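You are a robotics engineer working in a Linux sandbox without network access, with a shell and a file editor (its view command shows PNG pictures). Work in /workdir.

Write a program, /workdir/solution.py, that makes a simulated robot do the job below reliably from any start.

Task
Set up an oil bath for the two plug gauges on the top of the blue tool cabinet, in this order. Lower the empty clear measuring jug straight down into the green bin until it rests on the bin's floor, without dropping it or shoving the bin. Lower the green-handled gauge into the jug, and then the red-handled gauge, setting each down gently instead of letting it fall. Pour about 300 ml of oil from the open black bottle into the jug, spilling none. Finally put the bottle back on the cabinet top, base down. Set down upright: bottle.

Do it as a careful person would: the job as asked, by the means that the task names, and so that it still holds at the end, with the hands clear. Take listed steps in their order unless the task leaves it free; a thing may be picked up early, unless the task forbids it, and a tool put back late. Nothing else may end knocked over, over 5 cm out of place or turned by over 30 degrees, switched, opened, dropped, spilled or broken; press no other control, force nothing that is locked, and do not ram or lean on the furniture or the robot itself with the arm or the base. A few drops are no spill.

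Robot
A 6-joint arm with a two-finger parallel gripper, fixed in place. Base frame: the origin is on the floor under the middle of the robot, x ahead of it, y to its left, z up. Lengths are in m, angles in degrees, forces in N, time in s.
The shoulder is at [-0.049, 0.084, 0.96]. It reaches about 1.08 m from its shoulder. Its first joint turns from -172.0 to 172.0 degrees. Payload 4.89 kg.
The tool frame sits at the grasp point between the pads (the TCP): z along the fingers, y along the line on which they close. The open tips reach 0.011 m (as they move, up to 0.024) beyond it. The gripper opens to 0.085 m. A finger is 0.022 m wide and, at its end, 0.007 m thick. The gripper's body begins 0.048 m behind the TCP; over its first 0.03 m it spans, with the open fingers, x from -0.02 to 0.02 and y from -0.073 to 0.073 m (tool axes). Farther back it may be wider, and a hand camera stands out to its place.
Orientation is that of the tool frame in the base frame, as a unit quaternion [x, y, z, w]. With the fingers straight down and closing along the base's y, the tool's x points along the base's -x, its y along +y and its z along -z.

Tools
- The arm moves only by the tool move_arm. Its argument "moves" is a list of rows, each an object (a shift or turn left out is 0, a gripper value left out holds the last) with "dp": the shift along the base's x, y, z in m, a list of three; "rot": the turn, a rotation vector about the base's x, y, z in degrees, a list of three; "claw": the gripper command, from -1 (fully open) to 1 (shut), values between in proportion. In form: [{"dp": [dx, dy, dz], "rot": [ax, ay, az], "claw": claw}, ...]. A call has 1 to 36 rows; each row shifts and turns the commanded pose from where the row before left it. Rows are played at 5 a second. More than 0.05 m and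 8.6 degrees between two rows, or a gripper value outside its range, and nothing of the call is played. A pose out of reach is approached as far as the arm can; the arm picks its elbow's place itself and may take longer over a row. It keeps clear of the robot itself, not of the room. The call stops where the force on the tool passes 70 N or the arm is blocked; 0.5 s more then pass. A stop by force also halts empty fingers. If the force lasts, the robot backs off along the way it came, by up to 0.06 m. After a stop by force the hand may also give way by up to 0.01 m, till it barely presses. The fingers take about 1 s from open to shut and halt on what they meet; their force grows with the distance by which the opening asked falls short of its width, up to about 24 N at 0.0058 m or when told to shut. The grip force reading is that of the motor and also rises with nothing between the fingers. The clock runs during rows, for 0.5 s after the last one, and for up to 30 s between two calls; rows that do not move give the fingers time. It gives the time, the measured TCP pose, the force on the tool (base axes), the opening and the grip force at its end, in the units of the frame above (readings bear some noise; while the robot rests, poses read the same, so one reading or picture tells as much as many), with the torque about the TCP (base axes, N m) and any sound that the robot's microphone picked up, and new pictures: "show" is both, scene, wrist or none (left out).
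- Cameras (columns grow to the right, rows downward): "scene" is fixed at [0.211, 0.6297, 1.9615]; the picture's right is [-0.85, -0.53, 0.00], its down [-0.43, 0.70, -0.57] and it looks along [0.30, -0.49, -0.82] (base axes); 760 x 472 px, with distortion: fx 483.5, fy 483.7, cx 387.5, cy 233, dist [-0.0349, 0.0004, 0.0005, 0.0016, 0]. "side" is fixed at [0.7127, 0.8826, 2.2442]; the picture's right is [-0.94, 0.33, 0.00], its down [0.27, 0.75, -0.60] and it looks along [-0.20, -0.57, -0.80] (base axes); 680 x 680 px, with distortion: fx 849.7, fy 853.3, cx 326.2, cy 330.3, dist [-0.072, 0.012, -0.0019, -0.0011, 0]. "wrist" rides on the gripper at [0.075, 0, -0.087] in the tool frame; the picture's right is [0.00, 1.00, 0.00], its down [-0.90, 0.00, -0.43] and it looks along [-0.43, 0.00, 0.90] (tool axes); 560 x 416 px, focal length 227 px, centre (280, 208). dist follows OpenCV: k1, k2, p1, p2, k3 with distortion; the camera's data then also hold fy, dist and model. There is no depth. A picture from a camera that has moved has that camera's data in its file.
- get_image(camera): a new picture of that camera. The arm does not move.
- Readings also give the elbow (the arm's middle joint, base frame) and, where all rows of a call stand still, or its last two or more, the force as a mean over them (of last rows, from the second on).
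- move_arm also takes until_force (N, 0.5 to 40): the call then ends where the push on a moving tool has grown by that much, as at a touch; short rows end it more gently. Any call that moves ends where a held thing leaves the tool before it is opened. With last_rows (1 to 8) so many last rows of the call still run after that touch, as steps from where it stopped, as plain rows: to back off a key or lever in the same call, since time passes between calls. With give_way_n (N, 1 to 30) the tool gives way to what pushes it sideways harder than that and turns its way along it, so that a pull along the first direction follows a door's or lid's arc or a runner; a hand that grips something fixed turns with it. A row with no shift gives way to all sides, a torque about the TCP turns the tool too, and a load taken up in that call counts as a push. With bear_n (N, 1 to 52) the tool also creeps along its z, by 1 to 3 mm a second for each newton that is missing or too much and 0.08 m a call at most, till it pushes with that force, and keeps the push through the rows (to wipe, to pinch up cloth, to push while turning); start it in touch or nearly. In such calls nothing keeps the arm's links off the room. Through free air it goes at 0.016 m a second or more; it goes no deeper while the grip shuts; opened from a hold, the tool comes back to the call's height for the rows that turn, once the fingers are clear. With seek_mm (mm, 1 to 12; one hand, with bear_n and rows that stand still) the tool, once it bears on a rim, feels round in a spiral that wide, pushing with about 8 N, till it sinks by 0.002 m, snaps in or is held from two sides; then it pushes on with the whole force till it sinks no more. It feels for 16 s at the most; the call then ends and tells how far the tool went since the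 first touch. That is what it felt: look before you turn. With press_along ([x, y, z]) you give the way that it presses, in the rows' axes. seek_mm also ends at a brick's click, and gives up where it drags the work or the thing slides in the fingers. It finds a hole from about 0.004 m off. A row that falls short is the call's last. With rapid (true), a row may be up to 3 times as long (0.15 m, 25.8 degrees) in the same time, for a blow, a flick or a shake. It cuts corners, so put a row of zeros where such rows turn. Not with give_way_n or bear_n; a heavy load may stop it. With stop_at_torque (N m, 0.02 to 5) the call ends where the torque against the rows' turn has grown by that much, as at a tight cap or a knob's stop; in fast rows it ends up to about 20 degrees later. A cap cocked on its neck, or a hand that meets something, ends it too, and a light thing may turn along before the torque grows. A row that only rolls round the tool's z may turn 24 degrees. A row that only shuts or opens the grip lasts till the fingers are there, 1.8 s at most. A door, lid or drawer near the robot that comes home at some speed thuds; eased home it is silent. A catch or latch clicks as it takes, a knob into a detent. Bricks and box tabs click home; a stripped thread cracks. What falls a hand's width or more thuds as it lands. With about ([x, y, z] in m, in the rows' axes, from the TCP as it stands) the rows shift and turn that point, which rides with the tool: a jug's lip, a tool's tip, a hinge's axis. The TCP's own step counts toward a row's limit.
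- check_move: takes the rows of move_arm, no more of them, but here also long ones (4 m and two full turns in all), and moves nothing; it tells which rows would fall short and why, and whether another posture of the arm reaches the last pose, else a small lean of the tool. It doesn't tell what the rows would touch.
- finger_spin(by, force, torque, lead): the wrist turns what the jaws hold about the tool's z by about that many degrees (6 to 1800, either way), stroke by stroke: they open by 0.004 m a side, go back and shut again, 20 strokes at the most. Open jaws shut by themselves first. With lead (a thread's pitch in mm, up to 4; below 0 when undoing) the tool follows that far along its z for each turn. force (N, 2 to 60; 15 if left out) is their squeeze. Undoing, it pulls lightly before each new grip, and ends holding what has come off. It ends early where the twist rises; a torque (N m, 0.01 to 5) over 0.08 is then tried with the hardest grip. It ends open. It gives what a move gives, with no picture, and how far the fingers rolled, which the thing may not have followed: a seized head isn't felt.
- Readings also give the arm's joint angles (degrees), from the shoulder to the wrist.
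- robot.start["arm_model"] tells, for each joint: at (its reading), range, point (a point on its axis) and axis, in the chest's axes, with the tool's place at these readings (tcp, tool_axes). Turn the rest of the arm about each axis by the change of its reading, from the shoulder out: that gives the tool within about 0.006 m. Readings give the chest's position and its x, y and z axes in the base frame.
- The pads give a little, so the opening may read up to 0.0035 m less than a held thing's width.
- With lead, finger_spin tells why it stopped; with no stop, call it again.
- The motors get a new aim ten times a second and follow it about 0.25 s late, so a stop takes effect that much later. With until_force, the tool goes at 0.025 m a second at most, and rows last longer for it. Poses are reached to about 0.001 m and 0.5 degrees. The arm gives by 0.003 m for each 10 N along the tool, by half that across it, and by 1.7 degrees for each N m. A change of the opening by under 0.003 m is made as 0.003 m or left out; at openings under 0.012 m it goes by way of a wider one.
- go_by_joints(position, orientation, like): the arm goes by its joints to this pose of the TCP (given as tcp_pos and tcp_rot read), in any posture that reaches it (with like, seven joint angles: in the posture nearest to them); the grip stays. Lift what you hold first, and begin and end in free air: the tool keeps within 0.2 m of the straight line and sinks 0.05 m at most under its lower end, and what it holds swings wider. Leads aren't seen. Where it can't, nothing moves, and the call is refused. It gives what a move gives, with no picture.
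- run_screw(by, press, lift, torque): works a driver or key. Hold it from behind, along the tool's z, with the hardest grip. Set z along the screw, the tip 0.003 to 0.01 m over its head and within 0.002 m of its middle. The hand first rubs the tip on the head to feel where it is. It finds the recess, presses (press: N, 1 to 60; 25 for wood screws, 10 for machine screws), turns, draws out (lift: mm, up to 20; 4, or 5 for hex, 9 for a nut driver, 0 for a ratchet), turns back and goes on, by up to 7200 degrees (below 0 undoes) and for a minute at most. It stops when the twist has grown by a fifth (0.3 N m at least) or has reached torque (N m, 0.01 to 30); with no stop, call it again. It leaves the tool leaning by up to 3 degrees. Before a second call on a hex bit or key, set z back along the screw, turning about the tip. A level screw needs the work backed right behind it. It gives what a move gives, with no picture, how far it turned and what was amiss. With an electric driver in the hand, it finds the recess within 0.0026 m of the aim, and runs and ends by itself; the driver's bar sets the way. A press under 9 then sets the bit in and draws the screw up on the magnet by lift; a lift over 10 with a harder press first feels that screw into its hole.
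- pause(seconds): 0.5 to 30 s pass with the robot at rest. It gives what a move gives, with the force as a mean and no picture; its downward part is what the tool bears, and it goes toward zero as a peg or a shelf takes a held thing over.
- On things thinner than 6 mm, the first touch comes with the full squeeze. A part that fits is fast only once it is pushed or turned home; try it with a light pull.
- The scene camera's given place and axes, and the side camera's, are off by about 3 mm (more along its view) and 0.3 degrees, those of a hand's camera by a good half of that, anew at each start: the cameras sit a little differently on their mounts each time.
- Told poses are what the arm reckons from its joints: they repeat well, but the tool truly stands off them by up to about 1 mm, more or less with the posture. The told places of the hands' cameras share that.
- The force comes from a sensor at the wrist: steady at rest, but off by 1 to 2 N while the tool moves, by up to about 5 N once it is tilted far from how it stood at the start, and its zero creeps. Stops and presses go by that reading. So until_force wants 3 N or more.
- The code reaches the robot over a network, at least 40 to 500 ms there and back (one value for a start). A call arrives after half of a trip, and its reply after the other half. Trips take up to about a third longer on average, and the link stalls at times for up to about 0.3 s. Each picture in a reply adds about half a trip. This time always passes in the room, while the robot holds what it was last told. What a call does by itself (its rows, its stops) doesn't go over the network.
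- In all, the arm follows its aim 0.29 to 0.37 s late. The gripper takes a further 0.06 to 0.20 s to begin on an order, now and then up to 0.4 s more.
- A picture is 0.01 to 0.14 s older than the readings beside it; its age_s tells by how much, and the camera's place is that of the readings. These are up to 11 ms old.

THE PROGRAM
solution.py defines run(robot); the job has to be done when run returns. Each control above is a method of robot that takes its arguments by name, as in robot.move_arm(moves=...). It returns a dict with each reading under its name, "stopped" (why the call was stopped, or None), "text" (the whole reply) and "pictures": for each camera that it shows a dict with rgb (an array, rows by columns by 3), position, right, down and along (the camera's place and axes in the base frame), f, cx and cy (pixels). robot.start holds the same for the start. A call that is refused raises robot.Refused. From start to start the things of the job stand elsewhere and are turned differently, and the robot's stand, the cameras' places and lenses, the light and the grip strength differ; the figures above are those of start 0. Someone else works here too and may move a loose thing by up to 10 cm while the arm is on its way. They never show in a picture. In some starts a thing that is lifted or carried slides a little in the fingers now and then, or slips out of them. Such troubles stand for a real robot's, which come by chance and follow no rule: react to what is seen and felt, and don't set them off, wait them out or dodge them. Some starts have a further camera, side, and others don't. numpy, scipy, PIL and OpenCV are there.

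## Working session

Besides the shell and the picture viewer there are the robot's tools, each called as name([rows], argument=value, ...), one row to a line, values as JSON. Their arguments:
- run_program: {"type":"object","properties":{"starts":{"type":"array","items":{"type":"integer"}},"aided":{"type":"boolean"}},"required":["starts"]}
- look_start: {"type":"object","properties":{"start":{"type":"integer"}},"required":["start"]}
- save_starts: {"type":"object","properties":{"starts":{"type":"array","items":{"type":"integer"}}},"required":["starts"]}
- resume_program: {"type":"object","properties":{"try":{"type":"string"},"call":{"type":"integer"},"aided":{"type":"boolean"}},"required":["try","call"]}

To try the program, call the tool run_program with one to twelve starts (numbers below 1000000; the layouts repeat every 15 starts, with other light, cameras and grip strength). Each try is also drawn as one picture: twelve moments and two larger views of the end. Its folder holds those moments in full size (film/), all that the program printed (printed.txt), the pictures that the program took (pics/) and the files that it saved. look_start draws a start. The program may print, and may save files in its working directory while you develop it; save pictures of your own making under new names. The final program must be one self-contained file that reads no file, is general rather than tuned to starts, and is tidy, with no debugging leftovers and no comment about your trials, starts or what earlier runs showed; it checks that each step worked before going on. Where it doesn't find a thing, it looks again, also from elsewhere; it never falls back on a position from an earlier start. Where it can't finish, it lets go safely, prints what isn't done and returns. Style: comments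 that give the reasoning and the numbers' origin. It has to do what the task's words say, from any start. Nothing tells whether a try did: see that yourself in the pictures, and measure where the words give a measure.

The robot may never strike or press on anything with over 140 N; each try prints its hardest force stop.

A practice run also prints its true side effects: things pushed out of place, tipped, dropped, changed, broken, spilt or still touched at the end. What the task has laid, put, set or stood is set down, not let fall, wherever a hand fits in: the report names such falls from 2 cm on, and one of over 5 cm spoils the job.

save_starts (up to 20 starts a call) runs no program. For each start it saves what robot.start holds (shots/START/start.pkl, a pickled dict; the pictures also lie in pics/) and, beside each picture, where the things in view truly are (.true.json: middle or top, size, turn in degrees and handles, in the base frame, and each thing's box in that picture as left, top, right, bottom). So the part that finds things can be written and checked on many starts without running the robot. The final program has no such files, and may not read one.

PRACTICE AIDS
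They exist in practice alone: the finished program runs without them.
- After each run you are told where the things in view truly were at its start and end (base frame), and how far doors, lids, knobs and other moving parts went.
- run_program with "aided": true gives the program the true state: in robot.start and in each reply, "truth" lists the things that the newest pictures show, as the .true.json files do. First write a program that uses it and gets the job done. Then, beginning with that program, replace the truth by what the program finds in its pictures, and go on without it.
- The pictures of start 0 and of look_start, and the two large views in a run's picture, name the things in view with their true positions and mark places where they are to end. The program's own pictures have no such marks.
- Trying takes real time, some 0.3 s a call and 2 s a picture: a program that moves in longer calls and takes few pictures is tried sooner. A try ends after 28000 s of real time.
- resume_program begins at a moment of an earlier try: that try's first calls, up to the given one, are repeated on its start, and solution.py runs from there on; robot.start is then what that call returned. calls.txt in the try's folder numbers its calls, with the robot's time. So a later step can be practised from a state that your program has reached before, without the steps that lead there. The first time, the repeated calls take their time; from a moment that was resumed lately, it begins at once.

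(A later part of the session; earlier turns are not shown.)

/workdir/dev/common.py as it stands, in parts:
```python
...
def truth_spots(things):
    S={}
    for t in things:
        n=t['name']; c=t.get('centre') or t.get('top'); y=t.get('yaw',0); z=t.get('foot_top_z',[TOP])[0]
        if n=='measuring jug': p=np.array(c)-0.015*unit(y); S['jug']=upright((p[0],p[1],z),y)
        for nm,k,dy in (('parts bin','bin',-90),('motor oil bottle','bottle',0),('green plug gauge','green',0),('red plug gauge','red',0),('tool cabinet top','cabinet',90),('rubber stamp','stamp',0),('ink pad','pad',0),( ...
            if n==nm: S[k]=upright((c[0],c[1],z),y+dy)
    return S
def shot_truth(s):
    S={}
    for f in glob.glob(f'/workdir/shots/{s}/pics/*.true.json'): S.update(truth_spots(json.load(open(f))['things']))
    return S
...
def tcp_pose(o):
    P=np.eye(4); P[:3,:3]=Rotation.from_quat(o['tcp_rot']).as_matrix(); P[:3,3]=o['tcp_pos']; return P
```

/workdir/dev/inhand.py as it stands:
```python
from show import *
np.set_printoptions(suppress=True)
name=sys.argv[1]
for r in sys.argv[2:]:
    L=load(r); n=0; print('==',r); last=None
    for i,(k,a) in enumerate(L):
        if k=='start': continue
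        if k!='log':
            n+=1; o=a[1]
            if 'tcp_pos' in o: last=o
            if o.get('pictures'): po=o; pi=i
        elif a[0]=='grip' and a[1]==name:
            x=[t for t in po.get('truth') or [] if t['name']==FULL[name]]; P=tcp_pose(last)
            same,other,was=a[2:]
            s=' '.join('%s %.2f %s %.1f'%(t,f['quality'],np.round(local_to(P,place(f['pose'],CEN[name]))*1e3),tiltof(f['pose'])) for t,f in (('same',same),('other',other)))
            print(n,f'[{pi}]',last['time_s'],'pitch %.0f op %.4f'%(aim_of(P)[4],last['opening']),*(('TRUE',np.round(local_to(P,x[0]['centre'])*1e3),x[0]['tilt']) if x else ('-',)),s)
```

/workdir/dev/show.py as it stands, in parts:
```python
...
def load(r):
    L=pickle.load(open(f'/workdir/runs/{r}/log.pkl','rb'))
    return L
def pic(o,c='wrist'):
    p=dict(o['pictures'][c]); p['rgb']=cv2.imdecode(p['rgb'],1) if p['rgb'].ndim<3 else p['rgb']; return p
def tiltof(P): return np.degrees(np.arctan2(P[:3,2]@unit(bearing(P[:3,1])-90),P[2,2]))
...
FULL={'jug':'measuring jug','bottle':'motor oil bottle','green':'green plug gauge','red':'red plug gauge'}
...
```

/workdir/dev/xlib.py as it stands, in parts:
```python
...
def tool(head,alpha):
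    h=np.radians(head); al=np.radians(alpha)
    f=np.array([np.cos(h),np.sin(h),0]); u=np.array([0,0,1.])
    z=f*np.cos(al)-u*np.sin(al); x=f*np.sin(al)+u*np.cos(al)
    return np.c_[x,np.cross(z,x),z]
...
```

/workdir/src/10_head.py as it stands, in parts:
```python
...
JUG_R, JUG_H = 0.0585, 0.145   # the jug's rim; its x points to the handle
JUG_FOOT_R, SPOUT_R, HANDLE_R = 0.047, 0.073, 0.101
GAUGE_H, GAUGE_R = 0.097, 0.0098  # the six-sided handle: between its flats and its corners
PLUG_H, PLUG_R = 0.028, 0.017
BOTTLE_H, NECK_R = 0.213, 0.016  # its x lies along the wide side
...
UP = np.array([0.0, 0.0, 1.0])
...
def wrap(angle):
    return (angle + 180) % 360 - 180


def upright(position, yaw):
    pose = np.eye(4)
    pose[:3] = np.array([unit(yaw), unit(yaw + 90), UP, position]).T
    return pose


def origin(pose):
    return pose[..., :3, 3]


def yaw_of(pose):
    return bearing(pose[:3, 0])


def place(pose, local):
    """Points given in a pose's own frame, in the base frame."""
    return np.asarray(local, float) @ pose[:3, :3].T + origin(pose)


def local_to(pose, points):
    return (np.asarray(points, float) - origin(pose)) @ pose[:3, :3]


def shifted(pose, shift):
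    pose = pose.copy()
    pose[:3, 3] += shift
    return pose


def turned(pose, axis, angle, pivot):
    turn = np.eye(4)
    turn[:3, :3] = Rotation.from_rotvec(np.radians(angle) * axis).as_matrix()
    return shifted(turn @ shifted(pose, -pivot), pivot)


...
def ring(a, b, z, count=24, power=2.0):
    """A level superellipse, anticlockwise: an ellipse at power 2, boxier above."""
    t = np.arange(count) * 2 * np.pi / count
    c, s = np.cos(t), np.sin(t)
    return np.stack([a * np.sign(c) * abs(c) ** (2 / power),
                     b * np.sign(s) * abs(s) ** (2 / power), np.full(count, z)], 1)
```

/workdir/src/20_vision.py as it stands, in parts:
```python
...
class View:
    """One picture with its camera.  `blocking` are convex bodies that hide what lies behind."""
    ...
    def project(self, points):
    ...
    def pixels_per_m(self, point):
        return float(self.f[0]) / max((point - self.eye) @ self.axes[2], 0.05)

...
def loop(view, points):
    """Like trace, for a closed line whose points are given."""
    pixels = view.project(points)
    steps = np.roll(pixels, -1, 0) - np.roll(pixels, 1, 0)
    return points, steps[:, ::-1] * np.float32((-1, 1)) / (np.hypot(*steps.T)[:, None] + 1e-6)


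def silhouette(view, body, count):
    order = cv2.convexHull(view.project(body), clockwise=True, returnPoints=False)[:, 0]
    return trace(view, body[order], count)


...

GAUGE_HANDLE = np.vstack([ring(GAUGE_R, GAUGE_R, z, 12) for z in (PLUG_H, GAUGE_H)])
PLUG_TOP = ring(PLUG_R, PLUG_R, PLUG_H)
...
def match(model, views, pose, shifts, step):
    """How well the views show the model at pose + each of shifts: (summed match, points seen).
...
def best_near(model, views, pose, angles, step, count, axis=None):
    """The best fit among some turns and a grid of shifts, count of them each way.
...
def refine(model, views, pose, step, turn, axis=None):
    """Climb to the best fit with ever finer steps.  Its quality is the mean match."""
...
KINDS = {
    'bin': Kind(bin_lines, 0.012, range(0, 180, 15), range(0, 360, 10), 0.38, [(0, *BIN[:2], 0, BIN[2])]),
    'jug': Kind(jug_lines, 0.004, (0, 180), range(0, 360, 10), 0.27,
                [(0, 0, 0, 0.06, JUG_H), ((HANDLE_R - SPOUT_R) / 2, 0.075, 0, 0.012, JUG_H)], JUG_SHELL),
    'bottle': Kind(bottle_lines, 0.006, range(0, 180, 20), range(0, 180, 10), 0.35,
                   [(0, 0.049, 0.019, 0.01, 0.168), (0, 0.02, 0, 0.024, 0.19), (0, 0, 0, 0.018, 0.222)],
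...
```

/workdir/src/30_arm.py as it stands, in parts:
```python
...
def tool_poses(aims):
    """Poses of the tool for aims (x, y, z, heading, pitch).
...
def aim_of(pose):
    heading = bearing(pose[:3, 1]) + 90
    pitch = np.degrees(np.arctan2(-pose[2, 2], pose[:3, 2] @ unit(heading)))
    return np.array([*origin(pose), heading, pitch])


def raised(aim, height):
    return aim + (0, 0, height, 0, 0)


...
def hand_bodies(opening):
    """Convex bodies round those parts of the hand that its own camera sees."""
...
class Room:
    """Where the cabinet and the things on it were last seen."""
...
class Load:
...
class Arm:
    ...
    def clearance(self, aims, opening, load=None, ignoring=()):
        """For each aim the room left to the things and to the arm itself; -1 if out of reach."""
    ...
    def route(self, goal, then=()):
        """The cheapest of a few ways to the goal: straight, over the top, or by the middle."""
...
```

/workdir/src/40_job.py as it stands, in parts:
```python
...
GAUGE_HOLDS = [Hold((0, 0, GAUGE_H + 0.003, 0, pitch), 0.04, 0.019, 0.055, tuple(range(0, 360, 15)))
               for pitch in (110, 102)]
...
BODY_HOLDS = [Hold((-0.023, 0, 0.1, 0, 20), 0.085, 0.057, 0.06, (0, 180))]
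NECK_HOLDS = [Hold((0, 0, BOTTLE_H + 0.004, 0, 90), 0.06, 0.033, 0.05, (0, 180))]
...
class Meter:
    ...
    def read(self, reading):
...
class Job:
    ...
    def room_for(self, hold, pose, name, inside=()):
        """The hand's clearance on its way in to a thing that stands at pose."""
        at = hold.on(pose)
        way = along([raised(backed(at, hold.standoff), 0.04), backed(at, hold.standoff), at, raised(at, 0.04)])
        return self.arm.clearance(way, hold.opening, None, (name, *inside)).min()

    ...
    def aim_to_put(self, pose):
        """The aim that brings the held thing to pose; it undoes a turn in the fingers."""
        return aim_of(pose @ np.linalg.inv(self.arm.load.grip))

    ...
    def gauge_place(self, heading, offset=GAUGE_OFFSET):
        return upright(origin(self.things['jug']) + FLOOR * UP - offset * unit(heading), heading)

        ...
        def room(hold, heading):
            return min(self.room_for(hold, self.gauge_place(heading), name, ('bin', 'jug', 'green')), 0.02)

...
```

View /workdir/dev/m.png

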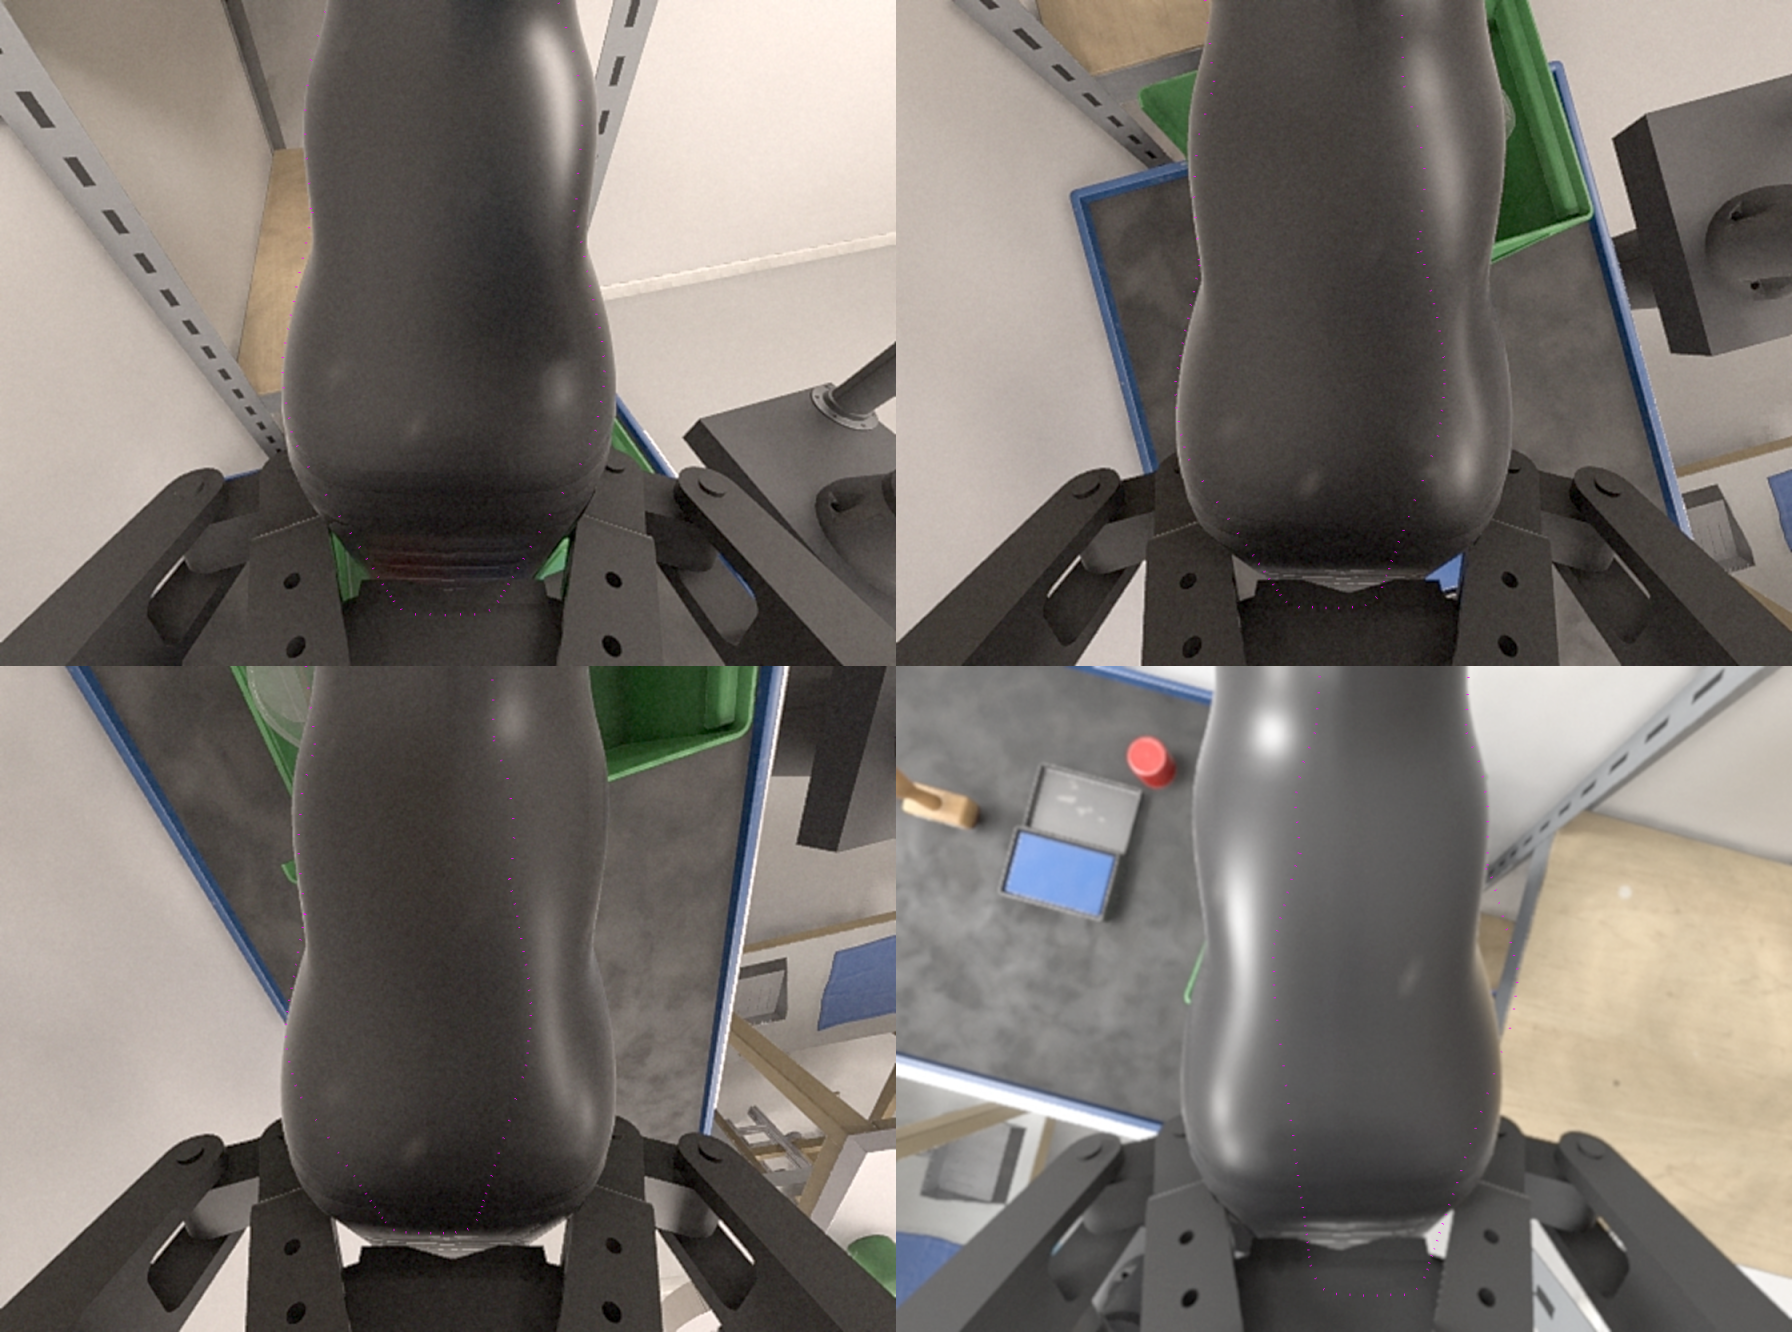

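```bash
cd /workdir && python dev/show.py s 014_start0 | head -5 | cut -c1-150; python dev/show.py s 014_start4 | grep ' red' | cut -c1-150; python dev/show.py sg 014_start6 | tail -12 | head -6| cut -c1-150; python dev/inhand.py jug 014_start0 014_start1 014_start4 014_start6| cut -c1-150;  python dev/inhand.py red 014_start4| cut -c1-150; python dev/show.py c 014_start0 014_start1 014_start4 014_start6
```

```text
== 014_start0
15 [16] w sight jug 0.54/0.54 moved 1 jug(+0.7 +0.1 +1.8)
19 [21] w sight jug 0.10/0.28 moved 92 jug(+1.4 -0.6 +1.8)
22 [25] w sight jug 0.07/0.49 moved 91 jug(+0.9 +0.5 +4.8)
25 [29] w sight jug 0.49/0.49 moved 0 jug(+0.9 +0.1 +3.1)
82 [109] w sight red 0.51/0.51 moved 4 red(+0.8 -0.7 -0.1)
102 [140] w sight red 0.26/0.26 moved 10 red(-0.4 +1.7 +0.2)
105 [144] w sight red 0.53/0.53 moved 9 red(-1.1 -0.6 +0.2)
49 [64] w sight green 0.44/0.44 moved 1 gre(+0.9 -0.1 +0.0)
54 [70] grip green 0.30/0.31 tilt 0.3 was 0.3 d [2. 0. 0.] true 1 [ 2. -0. -1.]
57 [74] grip green 0.26/0.31 tilt -0.7 was 0.0 d [ 6.  1. -5.] true 0 [ 7.  2. -6.]
57 [74] w sight jug 0.44/0.44 moved 0 jug(-0.7 +0.1 +1.0)
60 [79] grip green 0.26/0.31 tilt 0.0 was 0.0 d [ 3. -0. -4.] true 0 [ 7.  1. -5.]
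60 [79] w sight jug 0.44/0.44 moved 1 jug(-0.3 +0.4 +1.0)
== 014_start0
34 [40] 67.7 pitch 90 op 0.0220 TRUE [71.  1. 58.] 5 same 0.11 [70.  1. 50.] -0.2 other 0.44 [72.  1. 52.] -7.0
37 [44] 73.8 pitch 90 op 0.0220 TRUE [69. -0. 60.] 8 same 0.18 [73.  3. 52.] -7.0 other 0.46 [67. -0. 59.] -9.2
41 [52] 83.5 pitch 81 op 0.0220 TRUE [68.  1. 63.] 0 same 0.42 [69.  2. 59.] 0.1 other 0.46 [70.  1. 57.] -0.7
44 [57] 96.5 pitch 81 op 0.0220 TRUE [68.  1. 63.] 0 same 0.39 [69.  0. 60.] 0.0 other 0.57 [68.  0. 62.] 0.0
== 014_start1
24 [27] 41.4 pitch 90 op 0.0221 TRUE [73.  0. 51.] 0 same 0.26 [74. -1. 49.] -0.3 other 0.38 [75. -2. 46.] -1.1
27 [31] 48.1 pitch 90 op 0.0221 TRUE [74. -0. 51.] 0 same 0.31 [76. -1. 46.] -1.1 other 0.33 [70. -1. 48.] 3.4
32 [40] 60.5 pitch 89 op 0.0221 TRUE [73.  0. 51.] 0 same 0.35 [74.  0. 46.] 0.1 other 0.37 [73.  0. 47.] 1.2
35 [45] 70.8 pitch 89 op 0.0221 TRUE [73.  0. 51.] 1 same 0.34 [75.  0. 46.] 0.2 other 0.42 [77. -1. 43.] -1.3
== 014_start4
24 [27] 43.0 pitch 90 op 0.0220 TRUE [74. -1. 50.] 0 same 0.25 [72. -1. 49.] -0.1 other 0.37 [75. -3. 44.] -1.6
28 [32] 53.5 pitch 90 op 0.0220 TRUE [74. -1. 50.] 1 same 0.31 [75. -3. 44.] -1.7 other 0.35 [76. -3. 45.] -2.4
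32 [40] 58.5 pitch 88 op 0.0220 TRUE [74. -1. 51.] 1 same 0.34 [74. -3. 44.] 0.2 other 0.37 [75. -3. 44.] -0.9
35 [45] 69.2 pitch 89 op 0.0220 TRUE [74. -1. 50.] 1 same 0.33 [75. -3. 44.] -0.0 other 0.39 [72. -2. 48.] -0.8
== 014_start6
24 [27] 45.2 pitch 90 op 0.0221 TRUE [74.  1. 50.] 0 same 0.30 [73.  1. 49.] -0.1 other 0.40 [76.  2. 45.] -2.0
28 [32] 57.9 pitch 90 op 0.0221 TRUE [75.  1. 50.] 0 same 0.33 [76.  2. 45.] -1.6 other 0.41 [73.  0. 49.] -1.6
32 [40] 62.1 pitch 88 op 0.0221 TRUE [74.  0. 51.] 1 same 0.36 [72.  1. 49.] -0.2 other 0.37 [74.  2. 46.] -0.2
35 [45] 72.0 pitch 88 op 0.0221 TRUE [75.  0. 51.] 1 same 0.41 [73.  0. 49.] -0.3 other 0.38 [74.  1. 48.] 0.8
== 014_start4
87 [115] 153.4 pitch 110 op 0.0208 TRUE [18. -0. 48.] 1 same 0.41 [18. -0. 48.] 0.1 other 0.46 [16. -1. 55.] 0.5
90 [119] 159.6 pitch 110 op 0.0208 TRUE [18.  1. 48.] 0 same 0.31 [18.  0. 48.] 0.0 other 0.34 [16. -1. 59.] -10.1
94 [127] 166.6 pitch 110 op 0.0208 TRUE [19. -0. 49.] 0 same 0.35 [18. -2. 48.] -0.1 other 0.45 [12. -3. 60.] -1.6
97 [132] 177.4 pitch 110 op 0.0208 TRUE [18. -1. 49.] 1 same 0.27 [10. -3. 51.] 0.0 other 0.40 [ 8. -3. 66.] -9.7
== 014_start0
2 1.3 camera [-0.0015  0.0025 -0.0005] 0.7
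== 014_start1
2 1.1 camera [ 0.0005  0.001  -0.0015] 0.7
== 014_start4
2 1.2 camera [-0.0005 -0.0005  0.001 ] 0.7
== 014_start6
2 1.1 camera [-0.0025 -0.0005  0.    ] 0.7
```

```bash
cd /workdir && H=85 python dev/ov2.py red 014_start4 115 119 127 132 014_start0 $(python dev/inhand.py red 014_start0 | grep -o '\[[0-9]*\] ' | tr -d '[]' | tr '\n' ' ')
```

```text
(no output)
```

View /workdir/dev/m.png

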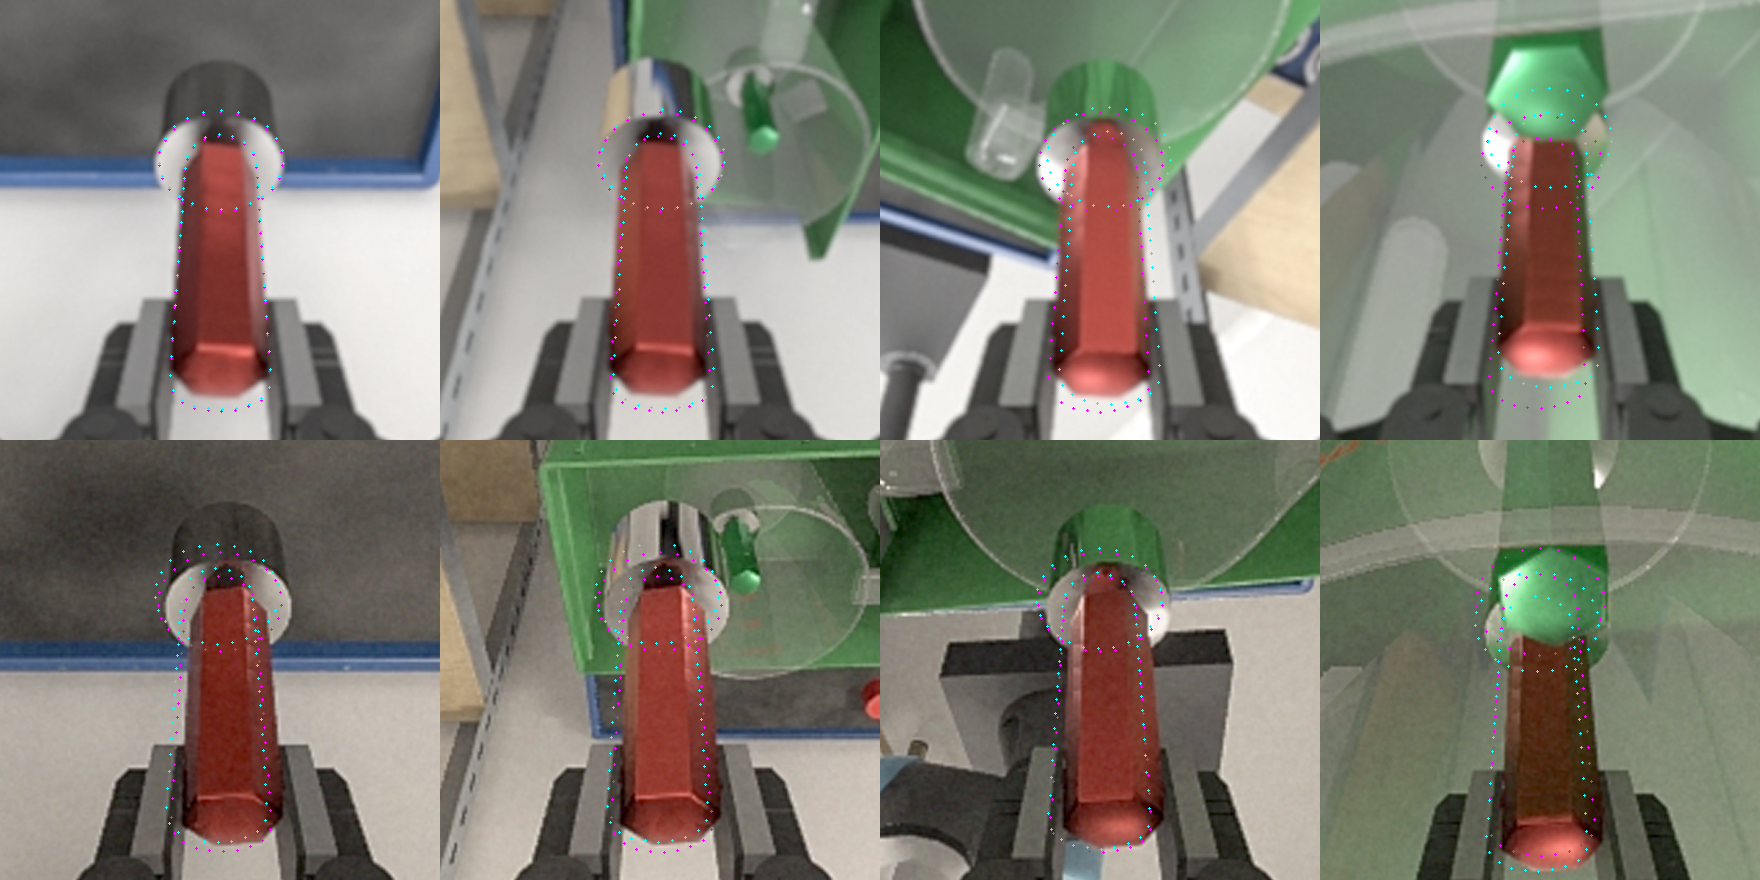

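```bash
cd /workdir && cat > dev/ds.py <<'EOF'
from show import *
np.set_printoptions(suppress=True)
def items(runs,kind,names):
    """(run,idx,name,view,tool pose,truth entry,log entry) for wrist pictures"""
    for r in runs:
        L=load(r); last=L[0][1]; ce=None
        for i,(k,a) in enumerate(L):
            if k=='start':
                v=View(a['pictures']['wrist']); P=tcp_pose(a)
                ce=local_to(P,origin(refine(finger_lines,[v],best_near(finger_lines,[v],P,(0,),0.001,13,UP).pose,0.0005,0,UP).pose))
            elif k!='log':
                o=a[1]
                if 'tcp_pos' in o: last=o
                if o.get('pictures'): po=o; pi=i
            elif a[0]==kind and a[1] in names and 'wrist' in po['pictures']:
                x=[t for t in po.get('truth') or [] if t['name']==FULL.get(a[1],'parts bin')]; P=tcp_pose(last)
                p=pic(po); p['position']=p['position']-P[:3,:3]@ce
                if x: yield r,pi,a[1],View(p,[place(P,b) for b in hand_bodies(last['opening'])]),P,x[0],a
def runs(*pre): return [r for r in sorted(os.listdir('/workdir/runs')) if r[:3] in pre and os.path.exists(f'/workdir/runs/{r}/log.pkl')]
EOF
cat > dev/t12.py <<'EOF'
from ds import *
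from scipy.optimize import minimize
D=[]
for kind in('grip','sight'):
    for r,i,nm,v,P,x,a in items(runs('012','014'),kind,('green','red')):
        T=upright(np.array(x['centre'])-.0485*UP,0)
        if x['tilt']<2 and v.pixels_per_m(place(T,(0,0,.05)))>1000 and not(kind=='grip' and nm=='red' and origin(T)[2]<1.0 and origin(T)[1]<0): D.append((nm,v,T))
print(len(D))
def mk(g,nm):
    z0,z1,r,rt,zp,rp=g
    H=np.vstack([ring(r,r,z0,12),ring(r,r,z1,12),ring(rt,rt,.097,12)]); Pt=ring(rp,rp,zp)
    return lambda view,pose:[(*silhouette(view,place(pose,H),48),nm,'inside',20),(*loop(view,place(pose,Pt)),'light','inside',.3)]
g=np.array([34,93,9.8,6,28,17.])
for it in range(2):
    Ts=[]
    for nm,v,T in D:
        Ts.append(best_near(mk(g/1e3,nm),[v],T,(0,),0.0005,5,UP).pose)
    print(np.round(np.mean([origin(a)-origin(b[2]) for a,b in zip(Ts,D)],0)*1e3,2))
    def cost(x): return -sum(match(mk(x/1e3,nm),[v],T,np.zeros((1,3)),.0007)[0][0] for (nm,v,_),T in zip(D,Ts))/len(D)
    res=minimize(cost,g,method='Nelder-Mead',options=dict(xatol=.1,fatol=.01,initial_simplex=g+np.vstack([np.zeros(6),np.diag([2,2,.5,2,1.5,.5])]))); g=res.x
    print(np.round(g,1),res.fun,cost(np.array([28,97,9.8,9.8,28,17.])))
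EOF
python dev/t12.py
```

```text
87
[ 0.28 -0.1   0.48]
[29.4 94.2  9.1  5.9 29.1 17.4] -26.689090098457775 -21.34760124244909
[ 0.41 -0.07  0.43]
[29.4 94.2  9.1  5.9 29.2 17.5] -27.20604007545559 -21.04251311017179
```

```bash
cd /workdir && python - <<'EOF'
def sub(f,a,b):
    s=open(f).read(); assert s.count(a)==1,(f,a,s.count(a)); open(f,'w').write(s.replace(a,b))
V='src/20_vision.py'
sub(V,'''GAUGE_HANDLE = np.vstack([ring(GAUGE_R, GAUGE_R, z, 12) for z in (PLUG_H, GAUGE_H)])''','''GAUGE_HANDLE = np.vstack([ring(r, r, z, 12) for r, z in
                          ((GAUGE_R, PLUG_H), (GAUGE_R, GAUGE_H - 0.003), (GAUGE_R - 0.003, GAUGE_H))])''')
H='src/10_head.py'
sub(H,"0.097, 0.0098 ","0.097, 0.0091 ")
sub(H,"PLUG_H, PLUG_R = 0.028, 0.017","PLUG_H, PLUG_R = 0.029, 0.0174")
EOF
cat > dev/t13.py <<'EOF'
from ds import *
def inhand(model,view,tool,held,pen,pend,dy=(0,)):
    best=held; out=None
    for step,turn,na,n in ((0.003,3.,7,5),(0.001,1.,2,2)):
        k=np.arange(-n,n+1)*step
        sh=(k[:,None,None,None]*tool[:3,0]+k[None,:,None,None]*tool[:3,2]+np.array(dy)[None,None,:,None]*tool[:3,1]).reshape(-1,3)
        F=[]
        for a in np.arange(-na,na+1)*turn:
            tr=turned(best,tool[:3,1],a,origin(tool)); tot,seen=match(model,[view],tr,sh,step)
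            q=tot/np.maximum(seen,20)
            p0=local_to(held,origin(tool)); slide=np.linalg.norm(place(tr,p0)+sh-origin(tool),axis=1); ang=abs(wrap(tiltof(tr)-tiltof(held)))
            sc=q-pen*slide/.01-pend*ang/10; j=sc.argmax(); F.append((sc[j],q[j],a,j,shifted(tr,sh[j])))
        out=max(F,key=lambda f:f[0]); best=out[-1]
    return best,out[1]
name=sys.argv[1]; names=('green','red') if name=='gauge' else (name,)
D=list(items(runs('012','014'),'grip',names))
for pen,pend in eval(sys.argv[2]):
  E=[]
  for r,i,nm,v,P,x,a in D:
    if nm=='red' and x['centre'][2]<1.05 and x['centre'][1]<0: continue
    pitch=aim_of(P)[4]
    if name=='gauge': hold=(0,0,.1,0,110 if pitch>106 else 102)
    elif name=='jug': hold=(0.088,0,.122,180,90)
    else: hold=NECK_HOLDS[0].aim if abs(np.linalg.norm(local_to(P,x['centre'])))>.06 else BODY_HOLDS[0].aim
    if name=='bottle' and hold[4]==90: continue
    held=P@np.linalg.inv(tool_poses(hold))
    f,q=inhand(KINDS[nm].model,v,P,held,pen,pend,(-.002,0,.002) if name=='jug' else (0,))
    e=local_to(P,place(f,CEN[nm]))-local_to(P,x['centre']); et=abs(tiltof(f))-x['tilt']
    E.append((*(e*1e3),et,q))
    if len(sys.argv)>3: print(r,i,np.round(e*1e3),'tilt %.1f true %d nominal %.1f q %.2f'%(tiltof(f),x['tilt'],tiltof(held),q))
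  E=np.array(E); print(pen,pend,len(E),'mean',np.round(E.mean(0),1),'sd',np.round(E.std(0),1),'max',np.round(abs(E).max(0),1),'minq %.2f'%E[:,4].min())
EOF
for n in gauge jug bottle; do echo $n; python dev/t13.py $n '[(0,0),(.03,.03),(.06,.04),(.1,.05)]'; done
```

```text
gauge
0 0 62 mean [-1.1 -0.2  1.4  4.7  0.4] sd [3.3 0.4 6.6 4.5 0.1] max [ 9.   1.  13.  18.   0.6] minq 0.21
0.03 0.03 62 mean [-0.5 -0.2  0.1 -0.1  0.4] sd [1.  0.4 1.3 1.2 0.1] max [3.7 1.  5.9 6.8 0.6] minq 0.21
0.06 0.04 62 mean [-0.7 -0.2  0.4  0.   0.4] sd [0.8 0.4 0.9 0.9 0.1] max [3.8 1.  2.5 3.  0.6] minq 0.20
0.1 0.05 62 mean [-0.6 -0.2  0.4  0.2  0.4] sd [0.8 0.4 0.9 1.  0.1] max [3.8 1.  2.5 3.  0.6] minq 0.21
jug
0 0 32 mean [-1.2  0.  -4.2  1.1  0.4] sd [3.6 1.3 5.2 2.  0.1] max [10.5  3.4 20.5  8.1  0.5] minq 0.25
0.03 0.03 32 mean [-0.3 -0.3 -2.2  0.2  0.4] sd [1.2 1.1 2.1 0.7 0. ] max [3.  2.4 9.9 1.4 0.5] minq 0.26
0.06 0.04 32 mean [-0.6 -0.3 -2.   0.2  0.4] sd [1.2 1.1 2.1 0.7 0. ] max [3.  2.4 9.9 2.4 0.5] minq 0.26
0.1 0.05 32 mean [-0.8 -0.3 -1.8  0.3  0.4] sd [1.2 1.  1.6 0.7 0. ] max [3.  2.4 5.1 2.1 0.5] minq 0.26
bottle
0 0 50 mean [-0.6  0.1  4.9 -0.4  0.4] sd [2.8 0.3 2.6 3.1 0.1] max [5.6 0.8 9.7 7.9 0.6] minq 0.35
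0.03 0.03 50 mean [-0.7  0.1  4.3 -0.1  0.4] sd [2.2 0.3 2.  2.1 0.1] max [5.7 0.8 9.2 5.9 0.6] minq 0.35
0.06 0.04 50 mean [-0.7  0.1  4.2 -0.2  0.4] sd [1.8 0.3 1.7 1.7 0.1] max [5.4 0.8 8.9 5.9 0.6] minq 0.34
0.1 0.05 50 mean [-0.7  0.1  4.1 -0.1  0.4] sd [1.5 0.3 1.4 1.3 0.1] max [4.5 0.8 8.9 3.6 0.6] minq 0.34
```

```bash
cd /workdir && ls runs/014_start6; cat > dev/state.py <<'EOF'
from ds import *
def state(r,upto=10**6):
    L=load(r); T=dict(shot_truth(int(r.split('start')[1])%15)); n=0; last=L[0][1]
    for k,a in L[1:]:
        if k=='log': continue
        n+=1
        if n>upto: break
        T.update(truth_spots(a[1].get('truth') or []))
        if 'tcp_pos' in a[1]: last=a[1]
    class Rb:
        start=L[0][1]
        def check_move(s,moves): return {'text':'every row is in reach'}
    J=Job(Rb()); J.room=J.arm.room=Room(T['cabinet']); J.things=J.room.things
    J.things.update({k:T[k] for k in KINDS if k in T}); J.arm.reading=last
    return J
EOF
python - <<'EOF'
import sys; sys.path.insert(0,'dev')
from state import *
J=state('014_start6'); arm=J.arm; hold=GAUGE_HOLDS[0]
arm.load=Load('green',np.linalg.inv(tool_poses(hold.aim)),.02)
print(np.round(origin(J.things['jug']),3),yaw_of(J.things['jug']),arm.aim)
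for h in range(0,360,15):
    g=raised(J.aim_to_put(J.gauge_place(h)),JUG_H+.025)
    print(h,'%.3f %.3f'%(J.room_for(hold,J.gauge_place(h),'green',('bin','jug')),arm.clearance([g],.02,arm.load)[0]),arm.route(g) is not None,end=' | ')
L=load('014_start6'); print([a[1]['text'][:150] for k,a in L if k=='check_move'][-3:])
EOF
```

```text
calls.txt
film
film.png
log.pkl
pics
printed.txt
solution.py
[ 0.702 -0.182  0.964] -152.0 [  0.5999     -0.2371      1.3155    180.        109.9230332]
0 0.014 -1.000 False | 15 0.017 -1.000 False | 30 0.025 0.029 True | 45 0.037 0.029 True | 60 0.053 0.029 True | 75 0.063 0.029 True | 90 0.063 0.029 True | 105 0.063 0.029 True | 120 0.063 0.029 True | 135 0.062 0.029 True | 150 0.057 0.029 True | 165 0.056 0.029 True | 180 0.061 0.029 True | 195 0.063 0.029 True | 210 0.063 0.029 True | 225 0.060 0.029 True | 240 0.048 0.029 True | 255 0.038 0.029 True | 270 0.033 0.029 True | 285 0.032 0.029 True | 300 0.035 -1.000 False | 315 0.037 -1.000 False | 330 -1.000 -1.000 False | 345 -1.000 -1.000 False | ['every row is in reach', 'every row is in reach', 'every row is in reach']
```

```bash
cd /workdir && python - <<'EOF'
import sys; sys.path.insert(0,'dev')
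from state import *
ims=[]
for r in ('014_start0','014_start1'):
    L=load(r); o=[a[1] for k,a in L if k=='get_image' and 'wrist' in a[1]['pictures']][-1]; p=pic(o); v=View(p); J=state(r)
    c=v.project(place(J.things['jug'],(0,0,.07))); sc=5
    M=np.array([[sc,0,400-sc*c[0]],[0,sc,350-sc*c[1]]],np.float32)
    ims.append((255*(cv2.warpAffine(p['rgb'],M,(800,700),flags=cv2.INTER_CUBIC)/255.)**.7).astype(np.uint8))
cv2.imwrite('dev/m.png',np.hstack(ims)[...,::-1])
EOF
```

```text
(no output)
```

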